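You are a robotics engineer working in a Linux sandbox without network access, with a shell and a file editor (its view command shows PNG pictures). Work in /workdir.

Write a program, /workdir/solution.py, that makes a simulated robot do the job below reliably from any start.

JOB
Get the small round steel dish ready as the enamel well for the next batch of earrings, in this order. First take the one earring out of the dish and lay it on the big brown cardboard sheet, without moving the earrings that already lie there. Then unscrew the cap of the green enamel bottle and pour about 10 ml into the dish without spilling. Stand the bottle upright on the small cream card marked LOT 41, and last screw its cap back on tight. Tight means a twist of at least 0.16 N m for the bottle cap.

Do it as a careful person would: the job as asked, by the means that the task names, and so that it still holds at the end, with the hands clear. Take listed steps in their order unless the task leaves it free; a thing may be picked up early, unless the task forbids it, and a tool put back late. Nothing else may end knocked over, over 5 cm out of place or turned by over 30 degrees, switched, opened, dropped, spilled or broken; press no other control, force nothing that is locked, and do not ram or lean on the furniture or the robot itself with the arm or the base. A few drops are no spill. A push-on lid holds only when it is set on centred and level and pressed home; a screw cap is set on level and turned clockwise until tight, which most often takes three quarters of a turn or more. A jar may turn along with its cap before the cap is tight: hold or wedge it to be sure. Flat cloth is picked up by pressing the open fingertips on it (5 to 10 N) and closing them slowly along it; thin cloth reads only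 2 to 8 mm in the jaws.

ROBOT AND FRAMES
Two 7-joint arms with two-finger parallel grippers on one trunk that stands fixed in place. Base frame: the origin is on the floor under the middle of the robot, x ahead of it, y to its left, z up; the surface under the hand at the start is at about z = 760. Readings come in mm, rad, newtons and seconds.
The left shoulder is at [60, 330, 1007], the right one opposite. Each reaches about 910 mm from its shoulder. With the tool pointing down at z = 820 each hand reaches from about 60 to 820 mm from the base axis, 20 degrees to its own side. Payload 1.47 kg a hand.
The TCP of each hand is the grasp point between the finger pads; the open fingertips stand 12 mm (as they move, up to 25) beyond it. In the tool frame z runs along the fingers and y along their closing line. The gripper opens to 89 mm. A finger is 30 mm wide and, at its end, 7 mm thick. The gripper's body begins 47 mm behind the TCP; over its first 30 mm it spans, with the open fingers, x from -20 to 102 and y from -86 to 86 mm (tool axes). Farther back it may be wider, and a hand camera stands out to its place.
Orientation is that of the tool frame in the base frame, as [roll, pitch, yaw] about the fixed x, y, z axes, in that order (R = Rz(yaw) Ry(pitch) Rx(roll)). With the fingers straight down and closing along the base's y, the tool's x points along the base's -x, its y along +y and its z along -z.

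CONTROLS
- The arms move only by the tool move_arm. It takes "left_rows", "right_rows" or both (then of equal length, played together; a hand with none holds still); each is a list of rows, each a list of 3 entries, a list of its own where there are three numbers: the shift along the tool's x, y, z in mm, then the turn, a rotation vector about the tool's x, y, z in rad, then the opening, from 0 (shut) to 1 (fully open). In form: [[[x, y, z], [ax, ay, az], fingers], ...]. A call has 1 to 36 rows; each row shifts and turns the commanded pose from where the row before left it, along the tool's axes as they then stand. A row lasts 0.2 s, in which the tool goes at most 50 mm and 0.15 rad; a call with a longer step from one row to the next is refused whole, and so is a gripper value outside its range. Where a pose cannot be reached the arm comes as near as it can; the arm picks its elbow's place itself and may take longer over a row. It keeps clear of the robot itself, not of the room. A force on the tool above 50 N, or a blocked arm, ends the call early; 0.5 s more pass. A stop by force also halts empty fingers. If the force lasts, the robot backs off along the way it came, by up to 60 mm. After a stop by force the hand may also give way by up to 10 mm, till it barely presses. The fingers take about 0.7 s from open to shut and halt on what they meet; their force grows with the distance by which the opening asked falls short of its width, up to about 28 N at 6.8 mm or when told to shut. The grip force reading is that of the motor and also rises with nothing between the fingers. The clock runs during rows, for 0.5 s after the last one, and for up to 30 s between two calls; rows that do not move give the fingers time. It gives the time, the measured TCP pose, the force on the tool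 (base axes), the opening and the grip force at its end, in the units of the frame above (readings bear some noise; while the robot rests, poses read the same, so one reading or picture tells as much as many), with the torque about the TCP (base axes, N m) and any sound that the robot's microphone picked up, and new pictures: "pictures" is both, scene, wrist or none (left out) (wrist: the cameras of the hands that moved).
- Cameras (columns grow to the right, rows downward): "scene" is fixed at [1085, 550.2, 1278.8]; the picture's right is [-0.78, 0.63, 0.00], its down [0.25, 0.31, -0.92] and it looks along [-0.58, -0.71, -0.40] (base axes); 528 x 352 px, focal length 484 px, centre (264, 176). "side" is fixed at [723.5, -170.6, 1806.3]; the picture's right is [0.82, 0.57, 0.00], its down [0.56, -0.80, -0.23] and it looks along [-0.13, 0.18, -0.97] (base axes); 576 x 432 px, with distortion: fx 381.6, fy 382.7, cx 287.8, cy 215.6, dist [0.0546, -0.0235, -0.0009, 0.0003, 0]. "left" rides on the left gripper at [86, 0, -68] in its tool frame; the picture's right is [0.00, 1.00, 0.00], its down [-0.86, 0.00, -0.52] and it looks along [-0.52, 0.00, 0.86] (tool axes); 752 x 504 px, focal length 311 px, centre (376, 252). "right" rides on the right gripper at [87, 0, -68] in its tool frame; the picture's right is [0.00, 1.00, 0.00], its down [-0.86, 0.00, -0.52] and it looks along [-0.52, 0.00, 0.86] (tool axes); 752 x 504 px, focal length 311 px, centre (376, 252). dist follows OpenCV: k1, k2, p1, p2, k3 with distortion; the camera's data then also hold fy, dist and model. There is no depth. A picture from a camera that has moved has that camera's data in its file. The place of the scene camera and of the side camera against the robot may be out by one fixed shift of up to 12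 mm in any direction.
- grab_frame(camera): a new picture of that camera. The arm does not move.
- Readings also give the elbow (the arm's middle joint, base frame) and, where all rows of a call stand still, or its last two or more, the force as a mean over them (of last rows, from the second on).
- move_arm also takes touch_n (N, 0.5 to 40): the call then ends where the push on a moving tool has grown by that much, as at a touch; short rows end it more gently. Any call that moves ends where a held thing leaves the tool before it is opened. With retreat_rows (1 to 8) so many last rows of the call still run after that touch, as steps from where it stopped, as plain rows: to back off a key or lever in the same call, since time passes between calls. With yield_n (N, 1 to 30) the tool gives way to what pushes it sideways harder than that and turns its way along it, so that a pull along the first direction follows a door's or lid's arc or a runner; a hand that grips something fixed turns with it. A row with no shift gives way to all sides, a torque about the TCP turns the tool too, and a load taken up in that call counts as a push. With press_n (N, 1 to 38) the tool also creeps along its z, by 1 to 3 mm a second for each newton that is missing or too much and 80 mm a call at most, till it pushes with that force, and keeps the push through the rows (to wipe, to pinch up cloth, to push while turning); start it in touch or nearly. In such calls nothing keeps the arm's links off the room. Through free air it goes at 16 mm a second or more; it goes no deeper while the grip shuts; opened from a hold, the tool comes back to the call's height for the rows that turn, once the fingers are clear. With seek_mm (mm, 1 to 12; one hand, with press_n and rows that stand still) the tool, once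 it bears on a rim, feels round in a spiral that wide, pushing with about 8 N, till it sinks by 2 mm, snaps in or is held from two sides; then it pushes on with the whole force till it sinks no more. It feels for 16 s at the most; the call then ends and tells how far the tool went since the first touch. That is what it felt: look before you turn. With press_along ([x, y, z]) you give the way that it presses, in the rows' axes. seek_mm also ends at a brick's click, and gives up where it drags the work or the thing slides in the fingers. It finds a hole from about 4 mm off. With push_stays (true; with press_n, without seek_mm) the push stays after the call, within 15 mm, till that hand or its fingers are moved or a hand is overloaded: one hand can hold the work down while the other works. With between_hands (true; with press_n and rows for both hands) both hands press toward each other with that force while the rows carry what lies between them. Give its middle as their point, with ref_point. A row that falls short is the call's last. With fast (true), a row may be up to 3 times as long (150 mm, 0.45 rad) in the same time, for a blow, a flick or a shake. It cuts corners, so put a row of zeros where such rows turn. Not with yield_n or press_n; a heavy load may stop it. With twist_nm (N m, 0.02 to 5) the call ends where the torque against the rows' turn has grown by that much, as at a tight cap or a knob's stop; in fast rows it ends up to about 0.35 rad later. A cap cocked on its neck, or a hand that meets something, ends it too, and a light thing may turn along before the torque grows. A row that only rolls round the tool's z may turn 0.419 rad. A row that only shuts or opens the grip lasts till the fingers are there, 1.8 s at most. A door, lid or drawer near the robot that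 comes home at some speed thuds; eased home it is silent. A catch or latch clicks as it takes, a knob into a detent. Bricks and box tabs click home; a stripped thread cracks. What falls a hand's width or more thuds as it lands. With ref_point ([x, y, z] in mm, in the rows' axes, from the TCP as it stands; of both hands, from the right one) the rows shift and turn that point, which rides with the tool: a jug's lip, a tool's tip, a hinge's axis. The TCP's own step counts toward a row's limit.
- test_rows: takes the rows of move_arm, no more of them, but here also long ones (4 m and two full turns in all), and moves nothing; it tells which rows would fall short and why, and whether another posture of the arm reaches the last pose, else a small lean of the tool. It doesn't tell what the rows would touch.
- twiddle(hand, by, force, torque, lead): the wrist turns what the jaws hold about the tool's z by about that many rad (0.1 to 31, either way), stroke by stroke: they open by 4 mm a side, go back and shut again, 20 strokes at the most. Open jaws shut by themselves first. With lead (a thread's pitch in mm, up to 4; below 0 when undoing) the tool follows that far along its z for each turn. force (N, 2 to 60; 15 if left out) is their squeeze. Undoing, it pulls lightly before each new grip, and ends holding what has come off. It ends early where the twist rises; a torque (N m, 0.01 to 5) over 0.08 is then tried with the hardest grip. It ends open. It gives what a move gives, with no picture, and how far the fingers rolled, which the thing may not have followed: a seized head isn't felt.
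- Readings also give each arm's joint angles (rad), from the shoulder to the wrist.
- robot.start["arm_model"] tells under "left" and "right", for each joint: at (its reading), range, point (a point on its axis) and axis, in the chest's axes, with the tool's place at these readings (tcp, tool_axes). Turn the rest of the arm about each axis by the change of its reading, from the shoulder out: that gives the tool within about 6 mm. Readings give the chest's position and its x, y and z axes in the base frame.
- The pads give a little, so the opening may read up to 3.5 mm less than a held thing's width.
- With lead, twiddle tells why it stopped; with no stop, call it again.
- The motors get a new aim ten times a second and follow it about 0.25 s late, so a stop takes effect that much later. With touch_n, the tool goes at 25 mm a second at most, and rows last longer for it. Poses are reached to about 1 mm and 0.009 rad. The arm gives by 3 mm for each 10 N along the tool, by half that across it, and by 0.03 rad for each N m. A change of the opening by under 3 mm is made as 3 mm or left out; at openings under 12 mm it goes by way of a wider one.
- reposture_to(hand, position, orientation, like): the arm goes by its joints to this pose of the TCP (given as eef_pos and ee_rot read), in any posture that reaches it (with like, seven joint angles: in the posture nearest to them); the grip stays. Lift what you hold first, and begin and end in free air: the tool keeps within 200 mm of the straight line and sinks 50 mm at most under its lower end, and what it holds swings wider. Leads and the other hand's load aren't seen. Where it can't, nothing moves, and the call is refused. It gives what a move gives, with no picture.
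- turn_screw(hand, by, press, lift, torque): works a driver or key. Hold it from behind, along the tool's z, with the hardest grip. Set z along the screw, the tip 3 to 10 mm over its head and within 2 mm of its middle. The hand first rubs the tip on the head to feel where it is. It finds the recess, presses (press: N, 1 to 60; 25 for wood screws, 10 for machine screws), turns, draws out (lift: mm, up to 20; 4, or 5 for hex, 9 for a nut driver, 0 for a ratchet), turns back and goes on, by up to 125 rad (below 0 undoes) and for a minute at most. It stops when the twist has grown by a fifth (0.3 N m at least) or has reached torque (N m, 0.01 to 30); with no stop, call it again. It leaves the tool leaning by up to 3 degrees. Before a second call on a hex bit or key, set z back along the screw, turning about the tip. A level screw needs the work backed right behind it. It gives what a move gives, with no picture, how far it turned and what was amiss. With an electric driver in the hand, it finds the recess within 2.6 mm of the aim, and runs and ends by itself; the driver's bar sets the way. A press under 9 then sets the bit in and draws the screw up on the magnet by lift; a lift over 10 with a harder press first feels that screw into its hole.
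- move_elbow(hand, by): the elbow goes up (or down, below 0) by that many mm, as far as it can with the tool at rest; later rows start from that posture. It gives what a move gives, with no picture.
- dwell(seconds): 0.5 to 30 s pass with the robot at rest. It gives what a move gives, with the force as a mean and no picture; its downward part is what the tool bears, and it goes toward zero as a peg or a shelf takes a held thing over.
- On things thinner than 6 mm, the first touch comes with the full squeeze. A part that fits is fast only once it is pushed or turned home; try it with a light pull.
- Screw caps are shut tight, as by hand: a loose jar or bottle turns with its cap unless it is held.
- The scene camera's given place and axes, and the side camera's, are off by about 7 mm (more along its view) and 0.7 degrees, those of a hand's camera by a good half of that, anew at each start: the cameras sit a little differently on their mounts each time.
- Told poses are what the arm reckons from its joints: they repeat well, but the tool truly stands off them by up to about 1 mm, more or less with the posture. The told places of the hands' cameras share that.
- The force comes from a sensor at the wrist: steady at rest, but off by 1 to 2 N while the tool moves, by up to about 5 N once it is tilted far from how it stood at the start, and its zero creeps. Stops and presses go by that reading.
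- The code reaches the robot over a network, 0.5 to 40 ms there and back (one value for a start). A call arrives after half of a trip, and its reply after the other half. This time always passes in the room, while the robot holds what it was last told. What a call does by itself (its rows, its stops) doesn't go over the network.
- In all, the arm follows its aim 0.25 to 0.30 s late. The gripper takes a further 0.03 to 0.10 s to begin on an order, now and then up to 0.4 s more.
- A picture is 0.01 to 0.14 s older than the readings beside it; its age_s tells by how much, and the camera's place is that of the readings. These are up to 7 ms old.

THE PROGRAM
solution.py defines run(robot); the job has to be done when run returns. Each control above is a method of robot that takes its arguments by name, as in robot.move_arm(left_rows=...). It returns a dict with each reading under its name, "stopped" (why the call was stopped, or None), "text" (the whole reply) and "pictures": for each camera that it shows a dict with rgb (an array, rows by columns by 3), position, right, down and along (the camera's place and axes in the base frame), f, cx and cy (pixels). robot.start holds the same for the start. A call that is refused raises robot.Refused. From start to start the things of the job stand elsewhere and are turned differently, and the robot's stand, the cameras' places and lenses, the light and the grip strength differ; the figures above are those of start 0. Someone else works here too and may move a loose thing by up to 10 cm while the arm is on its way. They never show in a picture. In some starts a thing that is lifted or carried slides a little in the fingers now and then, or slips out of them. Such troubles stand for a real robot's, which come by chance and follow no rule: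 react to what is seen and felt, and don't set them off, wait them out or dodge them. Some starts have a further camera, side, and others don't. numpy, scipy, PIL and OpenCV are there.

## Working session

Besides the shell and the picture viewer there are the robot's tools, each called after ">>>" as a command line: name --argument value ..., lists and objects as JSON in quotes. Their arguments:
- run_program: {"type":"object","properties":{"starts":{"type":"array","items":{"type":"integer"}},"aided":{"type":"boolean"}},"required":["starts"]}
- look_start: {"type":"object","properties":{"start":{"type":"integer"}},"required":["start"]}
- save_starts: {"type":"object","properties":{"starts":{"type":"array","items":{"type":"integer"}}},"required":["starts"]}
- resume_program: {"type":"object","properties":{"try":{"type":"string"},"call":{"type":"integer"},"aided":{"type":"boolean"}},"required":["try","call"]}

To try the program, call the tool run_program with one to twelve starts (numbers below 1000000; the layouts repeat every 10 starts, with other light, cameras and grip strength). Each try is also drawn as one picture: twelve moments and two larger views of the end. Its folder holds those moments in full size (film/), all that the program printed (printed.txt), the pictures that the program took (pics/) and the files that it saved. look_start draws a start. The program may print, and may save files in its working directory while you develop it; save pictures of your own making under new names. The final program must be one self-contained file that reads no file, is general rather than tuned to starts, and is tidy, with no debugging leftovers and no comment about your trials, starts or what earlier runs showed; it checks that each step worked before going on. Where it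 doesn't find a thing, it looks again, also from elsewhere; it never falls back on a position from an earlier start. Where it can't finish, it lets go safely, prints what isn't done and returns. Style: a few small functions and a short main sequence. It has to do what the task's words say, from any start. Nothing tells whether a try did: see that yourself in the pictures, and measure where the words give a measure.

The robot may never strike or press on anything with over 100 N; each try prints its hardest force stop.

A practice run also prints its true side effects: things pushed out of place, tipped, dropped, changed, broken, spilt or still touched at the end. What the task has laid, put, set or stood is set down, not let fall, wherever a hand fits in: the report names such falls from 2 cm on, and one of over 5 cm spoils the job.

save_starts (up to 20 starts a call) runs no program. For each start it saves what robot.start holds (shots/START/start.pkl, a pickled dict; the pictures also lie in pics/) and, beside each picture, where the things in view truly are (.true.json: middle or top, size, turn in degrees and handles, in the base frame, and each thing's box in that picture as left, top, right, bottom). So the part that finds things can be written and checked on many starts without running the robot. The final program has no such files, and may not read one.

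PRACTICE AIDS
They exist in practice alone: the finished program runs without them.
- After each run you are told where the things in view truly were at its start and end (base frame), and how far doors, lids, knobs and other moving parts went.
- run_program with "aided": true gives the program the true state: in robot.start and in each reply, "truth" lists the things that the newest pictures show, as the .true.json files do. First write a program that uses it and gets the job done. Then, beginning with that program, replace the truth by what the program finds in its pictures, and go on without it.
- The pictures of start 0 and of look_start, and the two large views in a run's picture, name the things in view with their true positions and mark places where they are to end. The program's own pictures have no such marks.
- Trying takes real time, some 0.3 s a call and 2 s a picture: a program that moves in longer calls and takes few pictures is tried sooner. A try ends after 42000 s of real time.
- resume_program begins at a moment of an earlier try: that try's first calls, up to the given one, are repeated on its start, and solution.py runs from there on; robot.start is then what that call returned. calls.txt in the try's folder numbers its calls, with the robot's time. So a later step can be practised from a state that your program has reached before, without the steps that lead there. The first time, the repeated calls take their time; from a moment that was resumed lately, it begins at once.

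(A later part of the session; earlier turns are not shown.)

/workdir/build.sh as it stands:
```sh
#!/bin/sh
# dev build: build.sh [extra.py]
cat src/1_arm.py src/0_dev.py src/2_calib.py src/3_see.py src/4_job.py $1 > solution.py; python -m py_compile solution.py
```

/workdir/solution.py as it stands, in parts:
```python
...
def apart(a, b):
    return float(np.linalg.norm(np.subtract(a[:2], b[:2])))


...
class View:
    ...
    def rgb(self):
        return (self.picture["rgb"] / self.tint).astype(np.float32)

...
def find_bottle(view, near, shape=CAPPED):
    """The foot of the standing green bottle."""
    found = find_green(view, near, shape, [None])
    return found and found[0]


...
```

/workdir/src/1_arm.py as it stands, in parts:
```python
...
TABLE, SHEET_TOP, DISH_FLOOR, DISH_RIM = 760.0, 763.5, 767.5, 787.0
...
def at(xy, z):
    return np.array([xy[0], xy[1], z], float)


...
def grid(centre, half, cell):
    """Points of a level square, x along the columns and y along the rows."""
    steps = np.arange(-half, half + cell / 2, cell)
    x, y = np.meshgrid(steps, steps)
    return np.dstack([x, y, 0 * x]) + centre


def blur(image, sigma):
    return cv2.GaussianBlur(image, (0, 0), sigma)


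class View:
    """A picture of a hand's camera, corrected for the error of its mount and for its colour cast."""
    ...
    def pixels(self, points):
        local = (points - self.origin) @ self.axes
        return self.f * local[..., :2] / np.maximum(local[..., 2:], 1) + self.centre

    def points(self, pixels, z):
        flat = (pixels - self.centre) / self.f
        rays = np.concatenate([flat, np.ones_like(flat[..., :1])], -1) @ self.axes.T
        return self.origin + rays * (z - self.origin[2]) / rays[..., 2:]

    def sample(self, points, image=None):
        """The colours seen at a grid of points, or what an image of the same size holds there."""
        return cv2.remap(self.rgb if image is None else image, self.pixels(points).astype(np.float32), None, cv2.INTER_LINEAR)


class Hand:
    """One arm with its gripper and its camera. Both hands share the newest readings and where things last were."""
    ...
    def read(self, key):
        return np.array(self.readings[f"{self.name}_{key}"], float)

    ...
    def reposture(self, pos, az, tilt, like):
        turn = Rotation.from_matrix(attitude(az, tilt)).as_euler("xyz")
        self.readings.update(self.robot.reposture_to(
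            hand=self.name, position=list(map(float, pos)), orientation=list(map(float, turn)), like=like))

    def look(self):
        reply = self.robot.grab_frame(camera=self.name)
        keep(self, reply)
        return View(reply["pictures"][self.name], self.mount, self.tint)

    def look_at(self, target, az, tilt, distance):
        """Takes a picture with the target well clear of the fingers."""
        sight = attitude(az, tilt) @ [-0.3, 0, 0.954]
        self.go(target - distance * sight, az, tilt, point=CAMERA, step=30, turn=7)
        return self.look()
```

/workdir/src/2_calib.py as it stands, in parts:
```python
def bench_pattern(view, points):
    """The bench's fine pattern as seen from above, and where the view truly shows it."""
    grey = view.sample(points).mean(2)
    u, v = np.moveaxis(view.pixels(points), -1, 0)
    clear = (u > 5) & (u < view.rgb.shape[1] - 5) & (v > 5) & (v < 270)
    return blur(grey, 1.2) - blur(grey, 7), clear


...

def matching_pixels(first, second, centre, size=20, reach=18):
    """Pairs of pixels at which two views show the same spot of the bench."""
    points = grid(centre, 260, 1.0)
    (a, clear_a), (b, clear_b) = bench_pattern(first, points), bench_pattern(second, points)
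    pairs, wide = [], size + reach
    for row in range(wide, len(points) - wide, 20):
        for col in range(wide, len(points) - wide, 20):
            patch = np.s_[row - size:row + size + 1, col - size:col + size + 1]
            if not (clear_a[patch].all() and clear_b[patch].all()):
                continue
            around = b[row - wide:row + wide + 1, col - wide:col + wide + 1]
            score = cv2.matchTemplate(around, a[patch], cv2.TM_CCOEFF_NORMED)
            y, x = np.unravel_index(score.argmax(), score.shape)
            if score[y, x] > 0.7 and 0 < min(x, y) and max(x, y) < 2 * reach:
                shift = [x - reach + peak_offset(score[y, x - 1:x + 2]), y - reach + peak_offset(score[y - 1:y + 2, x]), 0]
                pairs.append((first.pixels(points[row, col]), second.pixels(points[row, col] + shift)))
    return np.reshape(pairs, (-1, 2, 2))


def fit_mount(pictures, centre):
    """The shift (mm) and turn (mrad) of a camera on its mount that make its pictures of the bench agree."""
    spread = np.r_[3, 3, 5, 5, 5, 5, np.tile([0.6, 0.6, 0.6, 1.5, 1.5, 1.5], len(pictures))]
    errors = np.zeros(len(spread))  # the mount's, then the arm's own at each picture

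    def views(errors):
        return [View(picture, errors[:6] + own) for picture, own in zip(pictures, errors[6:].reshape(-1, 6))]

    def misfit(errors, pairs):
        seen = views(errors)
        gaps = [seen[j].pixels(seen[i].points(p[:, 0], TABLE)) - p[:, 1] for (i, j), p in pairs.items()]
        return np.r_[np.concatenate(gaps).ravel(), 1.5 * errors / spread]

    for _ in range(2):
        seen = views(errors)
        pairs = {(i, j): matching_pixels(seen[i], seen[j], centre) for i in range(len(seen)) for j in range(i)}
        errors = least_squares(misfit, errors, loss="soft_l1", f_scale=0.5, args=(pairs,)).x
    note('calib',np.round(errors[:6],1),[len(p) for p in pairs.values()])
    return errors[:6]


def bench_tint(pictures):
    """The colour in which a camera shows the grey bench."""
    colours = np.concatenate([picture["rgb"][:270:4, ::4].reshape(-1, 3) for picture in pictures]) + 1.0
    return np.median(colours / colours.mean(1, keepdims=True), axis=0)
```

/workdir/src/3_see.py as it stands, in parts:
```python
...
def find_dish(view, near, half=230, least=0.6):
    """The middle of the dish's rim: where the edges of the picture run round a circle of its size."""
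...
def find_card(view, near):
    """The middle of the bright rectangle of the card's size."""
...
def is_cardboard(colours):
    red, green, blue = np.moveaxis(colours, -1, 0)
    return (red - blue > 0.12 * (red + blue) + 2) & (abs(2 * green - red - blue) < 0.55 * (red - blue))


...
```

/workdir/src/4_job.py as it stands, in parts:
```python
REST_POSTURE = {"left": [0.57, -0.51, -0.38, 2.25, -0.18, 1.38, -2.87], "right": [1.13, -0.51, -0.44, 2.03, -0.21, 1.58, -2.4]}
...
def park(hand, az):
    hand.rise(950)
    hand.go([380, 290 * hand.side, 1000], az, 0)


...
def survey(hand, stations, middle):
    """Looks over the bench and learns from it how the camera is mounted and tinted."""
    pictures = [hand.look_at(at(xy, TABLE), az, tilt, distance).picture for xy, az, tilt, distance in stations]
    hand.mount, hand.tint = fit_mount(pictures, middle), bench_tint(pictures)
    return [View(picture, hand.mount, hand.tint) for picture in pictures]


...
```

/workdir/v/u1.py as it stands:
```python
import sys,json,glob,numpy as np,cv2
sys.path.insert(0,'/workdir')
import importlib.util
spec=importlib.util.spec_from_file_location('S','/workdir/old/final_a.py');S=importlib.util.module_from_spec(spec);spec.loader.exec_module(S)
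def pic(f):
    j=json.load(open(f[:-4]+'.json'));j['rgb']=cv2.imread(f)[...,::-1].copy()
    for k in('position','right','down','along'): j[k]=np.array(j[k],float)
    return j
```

```bash
cd /workdir && cat > v/u4.py <<'EOF'
exec(open('/workdir/v/u1.py').read())
import re
T={100:((590,-60),(591,-54),(480,20)),101:((640,-60),(642,-56),(532,69)),102:((590,-60),(591,-59),(483,-7)),103:((640,-110),(642,-105),(530,-30)),104:((590,-110),(591,-105),(471,1)),105:((590,-110),(594,-97),(471,8)),106:((590,-60),(590,-59),(488,-102)),107:((640,-60),(641,-58),(542,58)),108:((590,-60),(592,-52),(480,20)),109:((590,-10),(592,4),(511,104))}
for s,(d0,d1,c) in T.items():
    d=f'/workdir/runs/040_start{s}/pics/'
    fs=sorted(glob.glob(d+'*_right.png'))[1:]
    ps=[pic(f) for f in fs[:3]]
    mount,tint=S.fit_mount(ps,np.array([560.,-100,760])),S.bench_tint(ps)
    out=[]
    for f in fs[:4]:
        for m in (mount,):
            p=S.find_dish(S.View(pic(f),m,tint),np.r_[d0,787.],70,.4)
            out.append(None if p is None else (p[:2]-d0).round(0).tolist())
    cs=[]
    for f in fs[:14]:
        p=S.find_card(S.View(pic(f),mount,tint),np.r_[c,760.])
        if p is not None: cs.append((p[:2]-c).round(0).tolist())
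    print(s,mount.round(1),out,'card',cs)
EOF
python v/u4.py; grep -h calib runs/039*/log.txt runs/038*/log.txt
```

```text
100 [ 3.1  2.3  5.7  0.4  0.4 -4.5] [[1.0, -1.0], [1.0, 0.0], [-1.0, -1.0], [0.0, 0.0]] card [[0.0, 0.0], [0.0, 0.0], [-0.0, 0.0], [0.0, 0.0], [1.0, -0.0], [0.0, -0.0], [0.0, 0.0], [0.0, 0.0], [0.0, 0.0], [0.0, 1.0]]
101 [2.6 2.3 2.7 9.2 1.  1.2] [[0.0, -1.0], [0.0, 0.0], [-1.0, -1.0], [-1.0, 1.0]] card [[-0.0, -1.0], [-1.0, -0.0], [-0.0, -0.0], [-1.0, 0.0], [0.0, -1.0], [-0.0, -1.0], [0.0, -1.0], [1.0, 2.0], [-0.0, -0.0], [-1.0, 0.0], [-2.0, 2.0]]
102 [-0.1  2.5  0.1  4.1  0.5  1.3] [[-4.0, -1.0], [-1.0, -1.0], [-1.0, -2.0], [-1.0, 0.0]] card [[-1.0, -2.0], [-0.0, -1.0], [1.0, -2.0], [0.0, -1.0], [2.0, -2.0], [2.0, -2.0], [1.0, -2.0], [-2.0, -2.0], [-2.0, -0.0], [-2.0, -2.0]]
103 [-2.2 -1.5  2.1 -0.2  7.4 -1.9] [[-1.0, 0.0], [2.0, 1.0], [0.0, 1.0], [1.0, 1.0]] card [[0.0, 2.0], [0.0, 2.0], [0.0, 2.0], [0.0, 2.0], [-2.0, 3.0], [-2.0, 2.0], [-0.0, 1.0], [0.0, 3.0], [0.0, 2.0], [2.0, 3.0]]
104 [ 1.  -2.1 -0.2  4.2 -0.2 -2.5] [[2.0, -1.0], [0.0, -1.0], [0.0, -1.0], [0.0, -1.0]] card [[1.0, -1.0], [1.0, -1.0], [1.0, -1.0], [1.0, -1.0], [1.0, -1.0], [1.0, -1.0], [1.0, -1.0], [1.0, -1.0], [2.0, -1.0], [1.0, -1.0], [1.0, -1.0], [1.0, 0.0]]
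105 [-0.6 -2.5 -1.9  0.9  3.2  2.4] [[0.0, 1.0], [0.0, 1.0], [-1.0, 0.0], [0.0, 1.0]] card [[-1.0, 0.0], [-1.0, 0.0], [-1.0, 0.0], [-1.0, 1.0], [-1.0, 0.0], [-2.0, 1.0], [-1.0, 1.0], [-1.0, 1.0], [-1.0, 2.0]]
106 [ 2.3  2.8  5.8 -6.2 -4.3 -1.8] [[-2.0, -1.0], [1.0, -1.0], [0.0, -2.0], [-1.0, -1.0]] card [[0.0, 0.0], [0.0, 0.0], [-2.0, 0.0], [-0.0, 0.0], [0.0, 0.0], [0.0, 0.0], [-0.0, -1.0], [-0.0, 1.0]]
107 [ 3.5  3.8  4.3  2.  -7.4  2.1] [[-2.0, 0.0], [1.0, -1.0], [-1.0, -1.0], [0.0, 0.0]] card [[-0.0, -1.0], [-0.0, -0.0], [-1.0, 0.0], [-0.0, -1.0], [1.0, -2.0], [0.0, -1.0], [0.0, -1.0], [1.0, -1.0], [-0.0, -1.0], [-0.0, 1.0], [-1.0, 2.0]]
108 [ 0.6 -2.9  1.1  3.3 -2.2 -5.5] [[1.0, -1.0], [1.0, -1.0], [-1.0, -1.0], [1.0, 0.0]] card [[0.0, -0.0], [0.0, 0.0], [-0.0, -0.0], [1.0, -0.0], [2.0, -2.0], [0.0, -0.0], [1.0, -1.0], [0.0, 2.0], [-1.0, 0.0], [0.0, 2.0]]
109 [-0.7  2.9 12.1  8.3 -1.3  7.9] [[-3.0, -4.0], [-2.0, -4.0], [-2.0, -3.0], [-3.0, -1.0]] card [[0.0, -5.0], [-0.0, -5.0], [-1.0, -3.0], [2.0, -17.0], [1.0, -5.0], [0.0, -3.0], [2.0, -3.0], [-1.0, -3.0], [-2.0, -1.0], [-3.0, -4.0]]
calib [-0.2  2.6  9.2 12.1  5.2 -7.6] [104, 29, 122]
calib [-0.1 -3.2  1.8 11.6  5.4 -0.4] [69, 88, 115]
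calib [ 2.1 -1.5 -2.4  0.3  0.4 -9.6] [111, 17, 102]
calib [-2.9 -0.8 -6.2  0.4  6.8  5.7] [83, 85, 121]
calib [-1.3 -6.6 -0.2  2.6  4.4  0.1] [115, 12, 108]
calib [ 1.9 -2.8 -2.6  4.   1.2 -2.1] [80, 92, 125]
calib [-1.5 -5.6 -0.7 -0.6 10.9  0.4] [111, 17, 104]
calib [-0.8  2.2 -2.1  0.5  6.6  0.7] [89, 86, 116]
calib [ 0.2 -0.3 -6.6 -4.4  6.4 -7.6] [108, 21, 103]
calib [ 0.  -0.   8.6  7.9  1.8 -0.6] [78, 82, 113]
calib [-0.4  1.2 -3.3  0.8 -7.5  2.2] [110, 34, 121]
calib [ 0.4 -0.3  2.7  6.5  1.8  1. ] [78, 82, 106]
calib [-2.   2.  -0.8 -4.5 -1.6 -1.3] [103, 23, 108]
calib [-1.6 -0.6  1.2 -1.2 -0.9  0.5] [82, 80, 111]
calib [ -1.3  -0.3  -0.1   0.   12.1 -16. ] [95, 22, 105]
calib [-1.7  0.1  3.3  2.8  0.1  3.5] [77, 78, 112]
calib [ 4.7 -0.7  5.8 -3.3  4.1 -9.7] [104, 18, 94]
calib [-1.   0.1 -3.7  7.5 -8.5 -3.5] [78, 89, 121]
calib [-1.5 -1.1 -0.  -0.9 -1.2 -2.3] [106, 20, 107]
calib [ 1.9 -4.5 -0.1  4.4 -1.2  0.6] [72, 94, 132]
calib [  1.5   0.4   0.8  -0.   -1.1 -11.9] [97, 20, 106]
calib [-3.7 -0.  -4.9  6.2 -3.1  2.8] [78, 90, 131]
calib [ 1.4 -0.1  2.7 -4.   0.6 -4.5] [104, 21, 103]
calib [ 2.5 -1.9 -1.6  8.3 -2.3 -0.6] [75, 93, 133]
calib [ 0.3  2.5  0.6 -6.  -6.6 -0.6] [110, 35, 122]
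calib [-3.7  2.6  3.6  1.6 -0.1  1.4] [88, 85, 119]
calib [-5.4 -1.8  0.1  2.9  5.4 -4.6] [102, 16, 98]
calib [ 0.3 -2.1  6.9  3.  -1.4 -0.8] [75, 80, 114]
calib [-1.2 -0.5 -4.9  7.5 -1.4 -0.1] [122, 26, 133]
calib [  3.8   0.3 -10.5   1.1  -0.4  -8.2] [89, 94, 133]
```

```bash
cd /workdir && cat > v/u5.py <<'EOF'
exec(open('/workdir/v/u1.py').read())
from scipy.optimize import least_squares
d='/workdir/runs/040_start109/pics/'
pictures=[pic(d+f'{n:03d}_right.png') for n in (15,18,20)]
centre=np.array([560.,-100,760]);View=S.View;TABLE=760.
spread = np.r_[3, 3, 5, 5, 5, 5, np.tile([0.6, 0.6, 0.6, 1.5, 1.5, 1.5], len(pictures))]
errors = np.zeros(len(spread))
def views(errors): return [View(picture, errors[:6] + own) for picture, own in zip(pictures, errors[6:].reshape(-1, 6))]
def misfit(errors, pairs):
    seen = views(errors)
    gaps = [seen[j].pixels(seen[i].points(p[:, 0], TABLE)) - p[:, 1] for (i, j), p in pairs.items()]
    return np.r_[np.concatenate(gaps).ravel(), 1.5 * errors / spread]
for _ in range(3):
    seen = views(errors)
    pairs = {(i, j): S.matching_pixels(seen[i], seen[j], centre) for i in range(len(seen)) for j in range(i)}
    errors = least_squares(misfit, errors, loss="soft_l1", f_scale=0.5, args=(pairs,)).x
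    print(errors.reshape(-1,6).round(1),[len(p) for p in pairs.values()])
seen=views(errors);ims=[]
G=S.grid(centre,260,1.0)
for (i,j),p in pairs.items():
    im=seen[i].sample(G).astype(np.uint8)[...,::-1].copy()
    a=seen[i].points(p[:,0],TABLE);b=seen[j].points(p[:,1],TABLE)
    for u,v in zip(a,b):
        q=(u-G[0,0])[:2];cv2.circle(im,tuple(q.astype(int)),2,(0,255,255),-1);cv2.line(im,tuple(q.astype(int)),tuple((q+20*(v-u)[:2]).astype(int)),(0,0,255),1)
    ims.append(im)
cv2.imwrite('/workdir/v/m.png',np.hstack(ims))
EOF
python v/u5.py
```

```text
[[-0.6  2.9 12.   8.5 -1.5  8.5]
 [ 0.  -0.  -0.2  0.1  0.1 -0.1]
 [-0.1 -0.1 -0.   0.4  0.2 -0.2]
 [ 0.   1.3  0.3 -0.3 -0.7  1.4]] [80, 79, 119]
[[-0.7  2.9 12.1  8.3 -1.3  7.9]
 [ 0.  -0.  -0.1  0.   0.2 -0.1]
 [-0.1 -0.1 -0.   0.4  0.2 -0.3]
 [ 0.   1.3  0.3 -0.2 -0.7  1.5]] [75, 76, 114]
[[-0.7  2.8 12.1  8.2 -1.3  8.2]
 [ 0.  -0.  -0.1  0.   0.2 -0.1]
 [-0.1 -0.1 -0.   0.4  0.2 -0.3]
 [ 0.   1.3  0.3 -0.2 -0.7  1.5]] [75, 76, 114]
```

View /workdir/v/m.png

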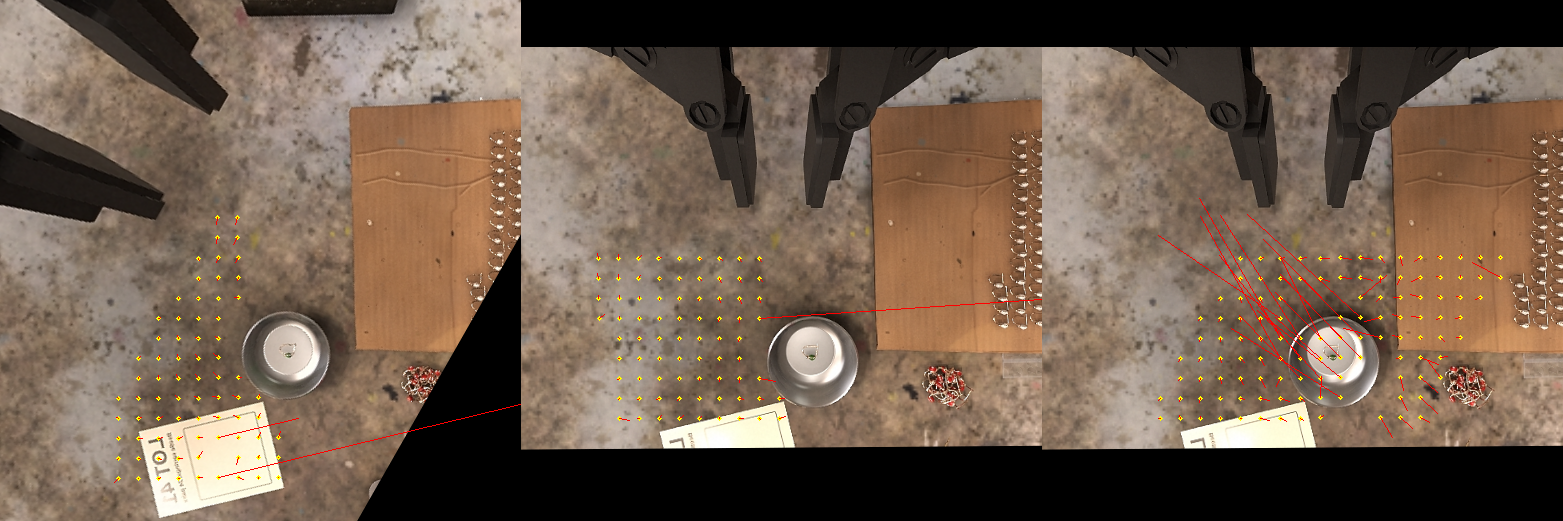

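```bash
cd /workdir && cat > v/u6.py <<'EOF'
exec(open('/workdir/v/u1.py').read())
import re,os,pickle
from scipy.optimize import least_squares
from multiprocessing import Pool
cv2.setNumThreads(1)
T={0:((590,-60),(480,20),(639,145)),1:((640,-60),(532,69),(718,210)),2:((590,-60),(483,-7),(802,65)),3:((640,-110),(530,-30),(875,190)),4:((590,-110),(471,1),(828,103)),5:((590,-110),(471,8),(887,88)),6:((590,-60),(488,-102),(818,239)),7:((640,-60),(542,58),(542,141)),8:((590,-60),(480,20),(587,220)),9:((590,-10),(511,104),(677,252))}
View=S.View;TABLE=760.
def fit(pictures,centre,tint,mode):
    spread = np.r_[3, 3, 5, 5, 5, 5, np.tile([0.6, 0.6, 0.6, 1.5, 1.5, 1.5], len(pictures))]
    errors = np.zeros(len(spread))
    def views(errors): return [View(picture, errors[:6] + own,tint) for picture, own in zip(pictures, errors[6:].reshape(-1, 6))]
    def misfit(errors, pairs):
        seen = views(errors)
        gaps = [seen[j].pixels(seen[i].points(p[:, 0], TABLE)) - p[:, 1] for (i, j), p in pairs.items()]
        return np.r_[np.concatenate(gaps).ravel(), 1.5 * errors / spread]
    for it in range(2):
        seen = views(errors)
        pairs = {(i, j): S.matching_pixels(seen[i], seen[j], centre) for i in range(len(seen)) for j in range(i)}
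        if 'c' in mode:
            for (i,j),p in list(pairs.items()):
                keep=[S.is_cardboard(S.blur(seen[i].sample(S.grid(q,24,1.0)),1.0)).mean()<0.3 for q in seen[i].points(p[:,0],TABLE)]
                pairs[i,j]=p[np.array(keep,bool)]
        errors = least_squares(misfit, errors, loss="soft_l1", f_scale=0.5, args=(pairs,)).x
        if 'r' in mode and it==1:
            for _ in range(2):
                seen=views(errors)
                good={(i,j):p[np.linalg.norm(seen[j].pixels(seen[i].points(p[:, 0], TABLE)) - p[:, 1],axis=1)<0.8] for (i,j),p in pairs.items()}
                errors = least_squares(misfit, errors, loss="soft_l1", f_scale=0.5, args=(good,)).x
    return errors[:6],[len(p) for p in pairs.values()]
def one(d):
    s=int(d.split('start')[1]);dish,card,_=T[s%10]
    fs=sorted(glob.glob(d+'/pics/*_right.png'))[1:]
    ps=[pic(f) for f in fs[:3]];tint=S.bench_tint(ps);res={}
    more=[pic(f) for f in fs[:14]]
    for mode in('','c','r','cr'):
        m,n=fit(ps,np.array([560.,-100,760]),tint,mode)
        cs=[p[:2]-card for q in more if (p:=S.find_card(View(q,m,tint),np.r_[card,760.])) is not None]
        ds=[p[:2]-dish for q in more[:4] if (p:=S.find_dish(View(q,m,tint),np.r_[dish,787.],70,.4)) is not None]
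        res[mode]=(m,n,np.median(np.linalg.norm(cs,axis=1)),np.mean(np.linalg.norm(ds,axis=1)))
    print(d[-9:],' | '.join(f"{k:2} z{r[0][2]:5.1f} c{r[2]:.1f} d{r[3]:.1f}" for k,r in res.items()),res['c'][1],flush=True)
    return res
if __name__=='__main__':
    ds=sorted(glob.glob('/workdir/runs/040_*')+glob.glob('/workdir/runs/039_*')+glob.glob('/workdir/runs/038_*')+glob.glob('/workdir/runs/029_*'))
    R=Pool(2).map(one,ds,1)
    for k in R[0]:
        e=np.array([r[k][2:] for r in R]);print(k,e.mean(0).round(2),e.max(0).round(2))
EOF
OMP_NUM_THREADS=1 OPENBLAS_NUM_THREADS=1 timeout 560 python v/u6.py
```

```text
9_start61    z  3.7 c1.0 d1.8 | c  z  2.8 c1.3 d1.8 | r  z  2.1 c1.8 d1.3 | cr z  1.9 c1.9 d1.4 [88, 84, 97]
9_start60    z  0.6 c1.1 d2.4 | c  z -1.0 c1.2 d1.7 | r  z -0.4 c1.0 d2.1 | cr z -1.5 c0.5 d1.2 [81, 81, 97]
9_start62    z  5.7 c1.2 d2.2 | c  z  4.1 c1.1 d1.6 | r  z  4.4 c0.9 d1.6 | cr z  3.3 c0.8 d1.1 [79, 83, 96]
9_start63    z  2.4 c1.1 d1.0 | c  z  2.4 c1.1 d1.0 | r  z  1.9 c1.5 d1.5 | cr z  2.0 c1.1 d1.5 [89, 83, 116]
9_start64    z -9.5 c0.4 d1.3 | c  z -9.4 c0.4 d1.3 | r  z-10.1 c0.5 d1.0 | cr z-10.2 c0.6 d1.1 [88, 93, 119]
9_start65    z -1.2 c2.8 d3.3 | c  z -1.3 c3.0 d3.4 | r  z -1.8 c3.2 d3.4 | cr z -1.9 c3.2 d3.4 [83, 80, 106]
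9_start66    z -3.4 c1.0 d2.6 | c  z -4.8 c1.1 d2.1 | r  z -4.5 c0.5 d2.4 | cr z -5.4 c0.8 d2.1 [86, 87, 109]
9_start67    z -4.3 c1.2 d3.1 | c  z -5.4 c1.1 d2.4 | r  z -5.9 c1.3 d2.2 | cr z -6.2 c1.3 d2.2 [81, 95, 117]
9_start68    z -3.0 c2.1 d2.3 | c  z -4.4 c1.8 d2.1 | r  z -3.8 c1.8 d1.8 | cr z -5.2 c1.6 d1.8 [80, 92, 113]
9_start69    z  5.3 c3.3 d1.7 | c  z  4.8 c3.5 d1.5 | r  z  5.1 c3.0 d1.6 | cr z  3.9 c3.5 d1.8 [80, 78, 90]
8_start29    z -4.9 c2.8 d2.6 | c  z -6.8 c2.0 d2.7 | r  z -5.4 c2.4 d2.7 | cr z -8.6 c1.9 d2.7 [77, 90, 101]
8_start32    z -1.6 c2.0 d2.5 | c  z -3.3 c1.4 d2.0 | r  z -2.5 c1.8 d2.3 | cr z -4.3 c1.4 d1.8 [75, 93, 114]
8_start61    z  3.6 c0.8 d2.1 | c  z  2.1 c1.3 d1.3 | r  z  1.8 c1.5 d1.3 | cr z  1.5 c1.7 d0.7 [88, 86, 104]
8_start70    z  6.9 c1.0 d1.7 | c  z  5.2 c1.6 d0.9 | r  z  6.0 c1.0 d0.9 | cr z  4.5 c1.6 d1.0 [76, 81, 97]
8_start73    z-10.5 c0.7 d1.1 | c  z-10.6 c0.7 d1.1 | r  z-10.8 c0.7 d1.1 | cr z-10.9 c0.7 d1.1 [89, 94, 132]
9_start71    z  1.8 c1.2 d1.7 | c  z  0.5 c0.5 d1.1 | r  z  0.1 c0.6 d1.1 | cr z -0.1 c0.6 d1.0 [69, 91, 106]
9_start72    z -6.2 c1.0 d1.6 | c  z -7.8 c1.7 d1.2 | r  z -7.7 c1.5 d1.4 | cr z -8.6 c1.9 d1.1 [83, 95, 111]
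9_start74    z -2.7 c0.8 d1.1 | c  z -2.9 c0.6 d1.2 | r  z -3.1 c0.6 d1.2 | cr z -3.2 c0.6 d1.2 [80, 92, 120]
9_start75    z -2.1 c1.1 d1.2 | c  z -2.2 c1.1 d1.2 | r  z -3.0 c1.7 d1.4 | cr z -3.1 c1.7 d1.4 [89, 88, 111]
9_start76    z  8.6 c1.1 d2.4 | c  z  6.7 c0.8 d2.1 | r  z  7.3 c1.1 d2.2 | cr z  5.8 c1.0 d2.8 [79, 83, 98]
9_start77    z  2.7 c1.0 d1.9 | c  z  1.6 c0.8 d1.3 | r  z  1.1 c0.7 d1.2 | cr z  0.8 c0.9 d1.5 [79, 84, 96]
9_start78    z  1.2 c0.8 d1.8 | c  z -0.2 c0.8 d2.3 | r  z -0.5 c0.9 d2.3 | cr z -1.0 c0.8 d2.3 [82, 81, 95]
9_start79    z  3.3 c0.9 d1.2 | c  z  1.9 c1.7 d1.4 | r  z  3.0 c1.1 d1.2 | cr z  0.8 c2.5 d1.4 [79, 78, 86]
9_start80    z -3.7 c1.1 d1.7 | c  z -5.5 c0.9 d1.9 | r  z -4.4 c0.7 d1.3 | cr z -6.3 c1.1 d2.0 [79, 92, 113]
9_start86    z -0.1 c1.0 d1.9 | c  z -1.3 c0.7 d1.4 | r  z -1.0 c0.7 d1.5 | cr z -2.2 c0.7 d1.1 [72, 96, 113]
_start100    z  5.8 c0.5 d1.0 | c  z  4.3 c1.1 d0.8 | r  z  5.0 c0.7 d0.9 | cr z  3.5 c1.6 d1.2 [87, 87, 106]
_start101    z  2.7 c0.8 d1.0 | c  z  1.9 c0.7 d1.1 | r  z  1.0 c1.2 d0.8 | cr z  0.8 c1.2 d0.8 [84, 83, 99]
_start102    z  0.0 c1.9 d2.2 | c  z -2.1 c1.5 d1.7 | r  z -0.9 c1.6 d1.8 | cr z -2.4 c1.6 d1.5 [85, 81, 99]
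_start103    z  2.1 c2.0 d1.4 | c  z  2.1 c2.0 d1.4 | r  z  1.8 c2.1 d1.2 | cr z  1.7 c2.1 d1.2 [81, 84, 113]
_start104    z -0.2 c1.3 d1.3 | c  z -0.2 c1.3 d1.3 | r  z -0.7 c1.1 d1.6 | cr z -0.6 c1.1 d1.4 [78, 85, 111]
_start105    z -1.9 c1.0 d1.0 | c  z -2.2 c1.2 d1.0 | r  z -2.6 c1.4 d1.1 | cr z -2.7 c1.5 d1.1 [81, 90, 115]
_start106    z  5.8 c0.5 d1.8 | c  z  4.0 c0.6 d1.1 | r  z  5.0 c0.5 d1.7 | cr z  3.5 c0.5 d1.1 [92, 91, 110]
_start107    z  4.3 c0.8 d1.2 | c  z  3.3 c0.5 d1.3 | r  z  2.8 c0.4 d0.9 | cr z  2.6 c0.5 d0.9 [88, 91, 110]
_start108    z  1.1 c1.1 d1.3 | c  z -0.6 c1.0 d1.1 | r  z  0.3 c0.7 d1.6 | cr z -1.3 c1.1 d1.9 [74, 82, 96]
_start109    z 12.1 c4.4 d4.1 | c  z 10.3 c3.5 d3.2 | r  z 11.7 c4.4 d3.7 | cr z  8.7 c2.6 d2.7 [75, 76, 86]
 [1.34 1.83] [4.35 4.06]
c [1.31 1.59] [3.55 3.42]
r [1.33 1.63] [4.37 3.65]
cr [1.37 1.55] [3.49 3.42]
```

```bash
cd /workdir && cat > v/u7.py <<'EOF'
src=open('/workdir/v/u6.py').read().split('def one')[0]
exec(src)
def one(d):
    s=int(d.split('start')[1]);dish,card,_=T[s%10]
    fs=sorted(glob.glob(d+'/pics/*_right.png'))[1:]
    more=[pic(f) for f in fs[:14]];tint=S.bench_tint(more[:3]);res={}
    for name,idx,mode in(('3',(0,1,2),''),('4c',(0,1,2,3),'c'),('4cr',(0,1,2,3),'cr'),('5cr',(0,1,2,3,5),'cr')):
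        m,n=fit([more[i] for i in idx],np.array([560.,-100,760]),tint,mode)
        cs=[p[:2]-card for q in more if (p:=S.find_card(View(q,m,tint),np.r_[card,760.])) is not None]
        ds=[p[:2]-dish for q in [more[i] for i in(0,1,2,3,5,6)] if (p:=S.find_dish(View(q,m,tint),np.r_[dish,787.],70,.4)) is not None]
        res[name]=(m,n,np.median(np.linalg.norm(cs,axis=1)),np.mean(np.linalg.norm(ds,axis=1)))
    print(d[-9:],' | '.join(f"{k:2} z{r[0][2]:5.1f} c{r[2]:.1f} d{r[3]:.1f}" for k,r in res.items()),res['5cr'][1],flush=True)
    return res
if __name__=='__main__':
    ds=sorted(glob.glob('/workdir/runs/040_*')+glob.glob('/workdir/runs/038_*')+glob.glob('/workdir/runs/029_*'))
    R=Pool(2).map(one,ds,1)
    for k in R[0]:
        e=np.array([r[k][2:] for r in R]);print(k,e.mean(0).round(2),e.max(0).round(2))
EOF
OMP_NUM_THREADS=1 OPENBLAS_NUM_THREADS=1 timeout 570 python v/u7.py
```

```text
8_start29 3  z -4.9 c2.8 d2.4 | 4c z -5.7 c2.1 d2.5 | 4cr z -6.8 c1.8 d2.4 | 5cr z -6.1 c1.9 d2.1 [77, 90, 99, 42, 83, 43, 11, 27, 13, 30]
8_start32 3  z -1.6 c2.0 d2.2 | 4c z -0.7 c2.4 d2.2 | 4cr z -3.0 c1.6 d1.8 | 5cr z -3.9 c1.5 d1.8 [76, 93, 115, 54, 94, 70, 11, 31, 20, 35]
8_start70 3  z  6.9 c1.0 d1.6 | 4c z  5.9 c1.7 d1.5 | 4cr z  4.3 c1.6 d1.0 | 5cr z  4.3 c1.6 d1.1 [74, 80, 97, 53, 95, 60, 11, 28, 16, 29]
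8_start61 3  z  3.6 c0.8 d1.9 | 4c z  3.5 c0.7 d1.9 | 4cr z  2.0 c1.5 d1.2 | 5cr z  2.1 c1.2 d1.3 [88, 86, 106, 44, 97, 47, 4, 31, 15, 35]
8_start73 3  z-10.5 c0.7 d0.7 | 4c z -9.9 c0.6 d0.9 | 4cr z-10.7 c0.7 d0.7 | 5cr z-10.5 c0.7 d0.5 [89, 88, 123, 50, 113, 80, 1, 42, 24, 38]
_start100 3  z  5.8 c0.5 d1.0 | 4c z  5.3 c0.7 d0.8 | 4cr z  4.2 c1.1 d0.6 | 5cr z  4.3 c1.1 d0.7 [87, 87, 103, 57, 100, 62, 10, 33, 18, 33]
_start101 3  z  2.7 c0.8 d1.1 | 4c z  3.5 c1.3 d1.5 | 4cr z  1.5 c0.7 d1.0 | 5cr z  1.4 c0.7 d1.0 [84, 83, 100, 40, 93, 51, 2, 32, 16, 35]
_start102 3  z  0.0 c1.9 d1.6 | 4c z -1.3 c1.6 d1.5 | 4cr z -2.8 c1.1 d1.2 | 5cr z -1.7 c1.2 d1.5 [84, 82, 97, 62, 107, 66, 12, 35, 17, 34]
_start103 3  z  2.1 c2.0 d0.9 | 4c z  3.5 c1.6 d1.0 | 4cr z  2.6 c2.1 d0.9 | 5cr z  3.7 c1.6 d1.0 [81, 83, 112, 35, 98, 67, 0, 28, 17, 31]
_start104 3  z -0.2 c1.3 d1.2 | 4c z -0.1 c1.2 d0.8 | 4cr z -0.7 c0.9 d1.4 | 5cr z -0.6 c0.9 d1.2 [78, 82, 110, 59, 104, 84, 6, 34, 20, 36]
_start105 3  z -1.9 c1.0 d1.0 | 4c z -1.3 c1.1 d0.9 | 4cr z -2.0 c1.0 d1.0 | 5cr z -1.9 c0.9 d1.0 [81, 84, 108, 61, 103, 85, 7, 31, 19, 34]
_start106 3  z  5.8 c0.5 d1.6 | 4c z  4.2 c0.5 d0.8 | 4cr z  3.1 c0.5 d1.0 | 5cr z  3.5 c0.5 d1.1 [93, 91, 111, 59, 100, 65, 10, 32, 19, 32]
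_start107 3  z  4.3 c0.8 d1.1 | 4c z  3.7 c0.6 d0.8 | 4cr z  2.1 c0.8 d0.8 | 5cr z  2.6 c0.6 d0.6 [88, 91, 110, 42, 95, 51, 2, 30, 18, 33]
_start108 3  z  1.1 c1.1 d1.0 | 4c z  1.5 c1.3 d1.0 | 4cr z -0.2 c0.7 d1.1 | 5cr z -0.2 c1.0 d1.1 [74, 82, 97, 53, 96, 61, 9, 31, 16, 32]
_start109 3  z 12.1 c4.4 d3.2 | 4c z  9.6 c2.5 d2.3 | 4cr z  8.9 c2.6 d2.4 | 5cr z  7.2 c1.9 d1.8 [76, 77, 85, 40, 76, 34, 9, 22, 11, 28]multiprocessing.pool.RemoteTraceback: 
"""
Traceback (most recent call last):
  File "/workdir/v/u7.py", line 10, in one
    ds=[p[:2]-dish for q in [more[i] for i in(0,1,2,3,5,6)] if (p:=S.find_dish(View(q,m,tint),np.r_[dish,787.],70,.4)) is not None]
                             ~~~~^^^
IndexError: list index out of range
"""

The above exception was the direct cause of the following exception:

Traceback (most recent call last):
  File "/workdir/v/u7.py", line 16, in <module>
    R=Pool(2).map(one,ds,1)
IndexError: list index out of range
```

```bash
cd /workdir && python - <<'EOF'
def sub(f,a,b):
    s=open(f).read(); assert s.count(a)==1,(f,a); open(f,'w').write(s.replace(a,b))
f='src/2_calib.py'
sub(f,'''    """The bench's fine pattern as seen from above, and where the view truly shows it."""
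    grey = view.sample(points).mean(2)
    u, v = np.moveaxis(view.pixels(points), -1, 0)
    clear = (u > 5) & (u < view.rgb.shape[1] - 5) & (v > 5) & (v < 270)
    return blur(grey, 1.2) - blur(grey, 7), clear
''','''    """The bench's fine pattern as seen from above, and where neither the fingers nor the sheet hide it."""
    colours = view.sample(points)
    u, v = np.moveaxis(view.pixels(points), -1, 0)
    sheet = blur(is_cardboard(colours).astype(np.float32), 15) > 0.8
    clear = (u > 5) & (u < view.rgb.shape[1] - 5) & (v > 5) & (v < 270) & ~sheet
    return (blur(colours, 1.2) - blur(colours, 7)).mean(2), clear
''')
sub(f,'''def matching_pixels(first, second, centre, size=20, reach=18):
    """Pairs of pixels at which two views show the same spot of the bench."""''','''def matching_pixels(first, second, centre, reach, size=20):
    """Pairs of pixels at which two views show the same spot of the bench, which they place less than reach apart."""''')
sub(f,"def fit_mount(pictures, centre):","def fit_mount(pictures, tint, centre):")
sub(f,"View(picture, errors[:6] + own) for","View(picture, errors[:6] + own, tint) for")
sub(f,"    for _ in range(2):\n","    for reach in (18, 3, 2):\n")
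sub(f,"matching_pixels(seen[i], seen[j], centre) for","matching_pixels(seen[i], seen[j], centre, reach) for")
f='src/4_job.py'
sub(f,"    hand.mount, hand.tint = fit_mount(pictures, middle), bench_tint(pictures)\n","    hand.tint = bench_tint(pictures)\n    hand.mount = fit_mount(pictures, hand.tint, middle)\n")
EOF
python final.py; cp solution.py old/final_b.py; cat > v/u8.py <<'EOF'
src=open('/workdir/v/u6.py').read().split('View=S.View')[0]
exec(src)
import time
spec=importlib.util.spec_from_file_location('N','/workdir/old/final_b.py');N=importlib.util.module_from_spec(spec);spec.loader.exec_module(N)
cnt=[]
_m=N.matching_pixels
def mp(*a):
    r=_m(*a);cnt.append(len(r));return r
N.matching_pixels=mp
def one(d):
    s=int(d.split('start')[1]);dish,card,bot=T[s%10];View=S.View;out=[];txt=''
    for hand,mid in(('right',np.array([560.,-100,760])),('left',np.array([560.,100,760]))):
        more=[pic(f) for f in sorted(glob.glob(d+f'/pics/*_{hand}.png'))[1:15]];tint=S.bench_tint(more[:3])
        if hand=='left': more=more[:6]
        for m in(S.fit_mount(more[:3],mid),N.fit_mount(more[:3],tint,mid)):
            cs=[p[:2]-card for q in more if (p:=S.find_card(View(q,m,tint),np.r_[card,760.])) is not None]
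            if hand=='right': ds=[p[:2]-dish for q in more[:7] if (p:=S.find_dish(View(q,m,tint),np.r_[dish,787.],70,.55)) is not None]
            else: ds=[p[:2]-bot for q in more[3:6] if (p:=S.find_bottle(View(q,m,tint),np.r_[bot,760.])) is not None]
            out+=[np.median(np.linalg.norm(x,axis=1)) if len(x) else np.nan for x in(cs,ds)];txt+=f" | z{m[2]:5.1f} {out[-2]:.1f} {out[-1]:.1f}"
        txt+=f' {cnt[-3:]}'
    print(d[-9:],txt,flush=True)
    return out
if __name__=='__main__':
    ds=sorted(glob.glob('/workdir/runs/040_*')+glob.glob('/workdir/runs/038_*')+glob.glob('/workdir/runs/039_*'))+glob.glob('/workdir/runs/029_*6[59]')
    R=np.array(Pool(2).map(one,ds,1));print(np.nanmean(R,0).round(2),np.nanmax(R,0).round(2))
EOF
OMP_NUM_THREADS=1 OPENBLAS_NUM_THREADS=1 timeout 570 python v/u8.py
```

```text
unused arg move_earring left
unused arg pour left
unused arg stand_on_card left
940 lines; longest 129
8_start29  | z -4.9 2.8 2.0 | z -8.0 1.7 2.8 [78, 87, 85] | z  0.8 2.7 1.3 | z  1.1 2.1 0.9 [95, 24, 60]
8_start32  | z -1.6 2.0 2.2 | z -4.4 1.4 1.0 [73, 83, 75] | z  2.7 2.2 0.7 | z  3.4 1.8 0.5 [97, 28, 71]
8_start61  | z  3.6 0.8 1.4 | z  1.5 1.7 1.0 [88, 93, 92] | z  0.6 1.3 0.3 | z  1.0 1.1 0.5 [108, 41, 93]
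8_start70  | z  6.9 1.0 1.4 | z  4.7 1.6 1.0 [74, 78, 73] | z  0.1 1.3 1.2 | z  0.7 1.8 0.7 [103, 22, 69]
8_start73  | z-10.5 0.7 0.5 | z-10.8 0.7 0.5 [88, 97, 118] | z -4.9 2.2 1.5 | z -4.7 1.9 1.6 [116, 25, 121]
9_start71  | z  1.8 1.2 1.4 | z -0.3 0.6 1.0 [70, 84, 86] | z  9.2 2.7 1.7 | z 10.0 2.1 1.1 [99, 33, 97]
9_start72  | z -6.2 1.1 1.4 | z -8.5 1.8 1.0 [80, 93, 82] | z -2.4 1.4 2.4 | z -1.9 1.6 1.8 [107, 25, 73]
9_start74  | z -2.6 0.8 1.4 | z -3.1 0.6 1.0 [77, 81, 105] | z -0.2 1.0 0.8 | z  0.4 1.1 0.9 [110, 14, 100]
9_start75  | z -2.1 1.1 1.4 | z -2.6 1.3 1.4 [86, 89, 102] | z -0.7 1.4 2.2 | z -0.4 1.4 2.0 [110, 18, 100]
9_start76  | z  8.6 1.1 2.2 | z  6.4 0.7 1.4 [82, 83, 78] | z -6.6 1.6 1.5 | z -6.0 0.5 1.1 [109, 26, 74]
9_start77  | z  2.7 1.0 1.2 | z  0.6 1.0 1.0 [80, 84, 87] | z -3.3 1.7 2.1 | z -2.5 2.3 2.4 [111, 37, 97]
9_start78  | z  1.2 0.8 1.0 | z -0.9 0.9 1.0 [76, 89, 81] | z -0.8 1.2 0.6 | z -0.4 0.5 0.8 [98, 28, 79]
9_start79  | z  3.3 0.9 1.4 | z  0.8 2.3 1.4 [79, 90, 78] | z -0.1 2.3 1.8 | z -0.0 1.7 1.3 [99, 27, 59]
9_start80  | z -3.7 1.1 1.4 | z -6.2 1.1 1.4 [75, 91, 83] | z  5.8 1.8 1.4 | z  6.0 1.1 0.7 [97, 25, 59]
9_start86  | z -0.1 1.0 1.4 | z -2.0 0.7 1.0 [75, 87, 84] | z -0.0 1.6 0.4 | z  0.3 1.5 0.8 [107, 25, 74]
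_start100  | z  5.7 0.6 1.0 | z  3.5 1.4 1.0 [89, 87, 84] | z  1.8 1.1 0.7 | z  1.7 0.7 0.9 [97, 21, 63]
_start102  | z  0.1 1.9 1.4 | z -2.5 1.6 1.4 [83, 91, 84] | z  5.9 5.2 2.0 | z  5.7 4.7 2.0 [97, 25, 71]
_start101  | z  2.7 0.8 1.4 | z  0.8 1.3 1.0 [83, 93, 94] | z -1.7 1.9 1.1 | z -1.2 1.6 0.6 [107, 38, 94]
_start103  | z  2.1 2.0 1.2 | z  1.8 2.0 1.4 [83, 84, 109] | z  0.3 1.0 0.4 | z  0.2 0.7 0.4 [116, 30, 121]
_start104  | z -0.2 1.3 1.0 | z -0.4 1.2 1.0 [75, 80, 103] | z  4.2 0.4 1.3 | z  4.5 0.5 1.3 [103, 21, 98]
_start105  | z -1.9 1.0 1.0 | z -2.4 1.4 1.0 [77, 82, 99] | z  2.2 0.6 1.2 | z  2.8 0.7 1.3 [109, 19, 103]
_start106  | z  5.8 0.5 1.4 | z  3.7 0.6 1.0 [93, 89, 88] | z  2.9 2.1 1.0 | z  3.7 1.5 0.9 [100, 26, 72]
_start107  | z  4.3 0.8 1.2 | z  2.5 0.6 0.0 [89, 93, 94] | z -1.0 1.7 1.1 | z -0.5 1.4 0.6 [105, 38, 91]
_start108  | z  1.1 1.1 1.4 | z -1.3 1.1 2.0 [75, 78, 72] | z  1.3 1.4 0.7 | z  1.9 0.9 0.2 [98, 32, 78]
9_start65  | z -1.2 2.8 3.9 | z -1.6 3.0 3.9 [82, 87, 97] | z -1.6 0.9 0.9 | z -1.1 0.6 0.7 [112, 22, 106]
_start109  | z 12.1 4.3 4.5 | z  8.8 2.5 2.2 [79, 87, 78] | z -2.0 2.3 4.4 | z -2.0 1.8 3.8 [105, 26, 69]
9_start69  | z  5.3 3.2 2.1 | z  3.0 5.2 2.9 [82, 89, 79] | z  1.3 1.3 2.2 | z  1.6 0.7 2.0 [95, 28, 60]
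[1.4  1.61 1.48 1.37 1.72 1.37 1.42 1.19] [4.3  4.47 5.23 3.91 5.24 4.35 4.68 3.82]
```

```bash
cd /workdir && cat > v/u9.py <<'EOF'
exec(open('/workdir/v/u1.py').read())
for d in sorted(glob.glob('/workdir/runs/040_*')):
    fs=sorted(glob.glob(d+'/pics/*_right.png'))
    ns=[int(f.split('/')[-1][:3]) for f in fs]
    for f,g,a,b in zip(fs,fs[1:],ns,ns[1:]):
        if b==a+1:
            p,q=pic(f),pic(g)
            if p['position'][2]<960: continue
            A,B=(x['rgb'][:200,100:650].mean(2).astype(np.float32) for x in(p,q))
            sh,_=cv2.phaseCorrelate(A,B,cv2.createHanningWindow(A.shape[::-1],cv2.CV_32F))
            print(d[-3:],a,p['age_s'],q['age_s'],'px',np.round(sh,2),'told',(q['position']-p['position']).round(1),(1000*(q['along']-p['along'])).round(1))
EOF
python v/u9.py; for n in 015 018 020; do for s in 040_start109 029_start69 029_start65 040_start104; do python -c "import json;j=json.load(open('runs/$s/pics/${n}_right.json'));print('$s',j['age_s'],j['position'],j['along'])"; done; done
```

```text
100 130 0.026 0.026 px [ 0.09 -0.32] told [ 0.1 -0.2 -0.2] [-0.2  0.1  0. ]
101 131 0.039 0.029 px [-0.34  0.69] told [0.1 0.2 0.4] [0.8 0.2 0. ]
102 130 0.094 0.107 px [-0.09  0.46] told [ 0.   0.  -0.1] [0.  0.4 0.1]
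103 131 0.027 0.031 px [0.01 0.1 ] told [0.  0.1 0. ] [-0.1 -0.1  0. ]
105 129 0.04 0.02 px [-0.12  0.99] told [0.  0.2 0.1] [0.2 0.5 0.1]
106 131 0.03 0.034 px [0.22 0.56] told [-0.1  0.1  0. ] [-0.1  0.6  0.2]
107 130 0.043 0.037 px [0.26 0.27] told [-0.2  0.   0.1] [0.1 0.4 0. ]
108 130 0.121 0.114 px [-0.13  0.44] told [ 0.1 -0.1  0.1] [0.1 0.5 0.1]
109 130 0.105 0.094 px [0.16 0.21] told [ 0.1  0.  -0.1] [ 0.8 -1.2 -0.2]
109 168 0.104 0.094 px [-0.51  0.04] told [0.1 0.1 0. ] [0.3 0.8 0.2]
109 192 0.098 0.121 px [-0.55 -0.14] told [-0.1  0.2  0. ] [-0.1  0.8  0.2]
109 206 0.116 0.105 px [0.18 0.74] told [ 0.  -0.1 -0.2] [-0.3 -2.1 -0.4]
040_start109 0.111 [371.5, -93.8, 1046.3] [0.5118, -0.0896, -0.8545]
040_start109 0.123 [634.8, -121.3, 1158.4] [-0.2452, -0.1423, -0.959]
029_start65 0.019 [635.6, -122.0, 1159.3] [-0.2426, -0.137, -0.9604]
040_start104 0.034 [634.9, -122.0, 1158.4] [-0.2458, -0.1376, -0.9596]
040_start109 0.112 [559.9, -141.3, 1017.6] [-0.0024, 0.0688, -0.9976]Traceback (most recent call last):
  File "<string>", line 1, in <module>
    import json;j=json.load(open('runs/029_start69/pics/015_right.json'));print('029_start69',j['age_s'],j['position'],j['along'])
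                            ~~~~^^^^^^^^^^^^^^^^^^^^^^^^^^^^^^^^^^^^^^^^
FileNotFoundError: [Errno 2] No such file or directory: 'runs/029_start69/pics/015_right.json'
Traceback (most recent call last):
  File "<string>", line 1, in <module>
    import json;j=json.load(open('runs/029_start65/pics/015_right.json'));print('029_start65',j['age_s'],j['position'],j['along'])
                            ~~~~^^^^^^^^^^^^^^^^^^^^^^^^^^^^^^^^^^^^^^^^
FileNotFoundError: [Errno 2] No such file or directory: 'runs/029_start65/pics/015_right.json'
Traceback (most recent call last):
  File "<string>", line 1, in <module>
    import json;j=json.load(open('runs/040_start104/pics/015_right.json'));print('040_start104',j['age_s'],j['position'],j['along'])
                            ~~~~^^^^^^^^^^^^^^^^^^^^^^^^^^^^^^^^^^^^^^^^^
FileNotFoundError: [Errno 2] No such file or directory: 'runs/040_start104/pics/015_right.json'
Traceback (most recent call last):
  File "<string>", line 1, in <module>
    import json;j=json.load(open('runs/029_start69/pics/018_right.json'));print('029_start69',j['age_s'],j['position'],j['along'])
                            ~~~~^^^^^^^^^^^^^^^^^^^^^^^^^^^^^^^^^^^^^^^^
FileNotFoundError: [Errno 2] No such file or directory: 'runs/029_start69/pics/018_right.json'
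Traceback (most recent call last):
  File "<string>", line 1, in <module>
    import json;j=json.load(open('runs/029_start69/pics/020_right.json'));print('029_start69',j['age_s'],j['position'],j['along'])
                            ~~~~^^^^^^^^^^^^^^^^^^^^^^^^^^^^^^^^^^^^^^^^
FileNotFoundError: [Errno 2] No such file or directory: 'runs/029_start69/pics/020_right.json'
Traceback (most recent call last):
  File "<string>", line 1, in <module>
    import json;j=json.load(open('runs/029_start65/pics/020_right.json'));print('029_start65',j['age_s'],j['position'],j['along'])
                            ~~~~^^^^^^^^^^^^^^^^^^^^^^^^^^^^^^^^^^^^^^^^
FileNotFoundError: [Errno 2] No such file or directory: 'runs/029_start65/pics/020_right.json'
Traceback (most recent call last):
  File "<string>", line 1, in <module>
    import json;j=json.load(open('runs/040_start104/pics/020_right.json'));print('040_start104',j['age_s'],j['position'],j['along'])
                            ~~~~^^^^^^^^^^^^^^^^^^^^^^^^^^^^^^^^^^^^^^^^^
FileNotFoundError: [Errno 2] No such file or directory: 'runs/040_start104/pics/020_right.json'
```

```bash
cd /workdir; cat > e23.py <<'EOF'


def run(robot):
    readings, where = dict(robot.start), {}
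    left, right = Hand(robot, "left", readings, where), Hand(robot, "right", readings, where)
    for hand in (left, right):
        hand.gap = 24
        park(hand, None)
        hand.reposture(hand.pos, 180, 0, REST_POSTURE[hand.name])
    park(left, 340)
    P=[]
    for xy, az, tilt, distance in (((460, -110), 170, 0, 300), ((620, -130), 30, 15, 400), ((560, -60), 90, 35, 270),((590,-60),45,15,220),((500,20),70,25,260),((590,-60),20,15,145),((530,0),90,45,220),((480,-60),130,10,180)):
        a=right.look_at(at(xy, TABLE), az, tilt, distance).picture
        time.sleep(1.0)
        b=right.look().picture
        P.append((a,b))
    pickle.dump(P,open('P.pkl','wb'))
EOF
./build.sh e23.py
```

```text
(no output)
```

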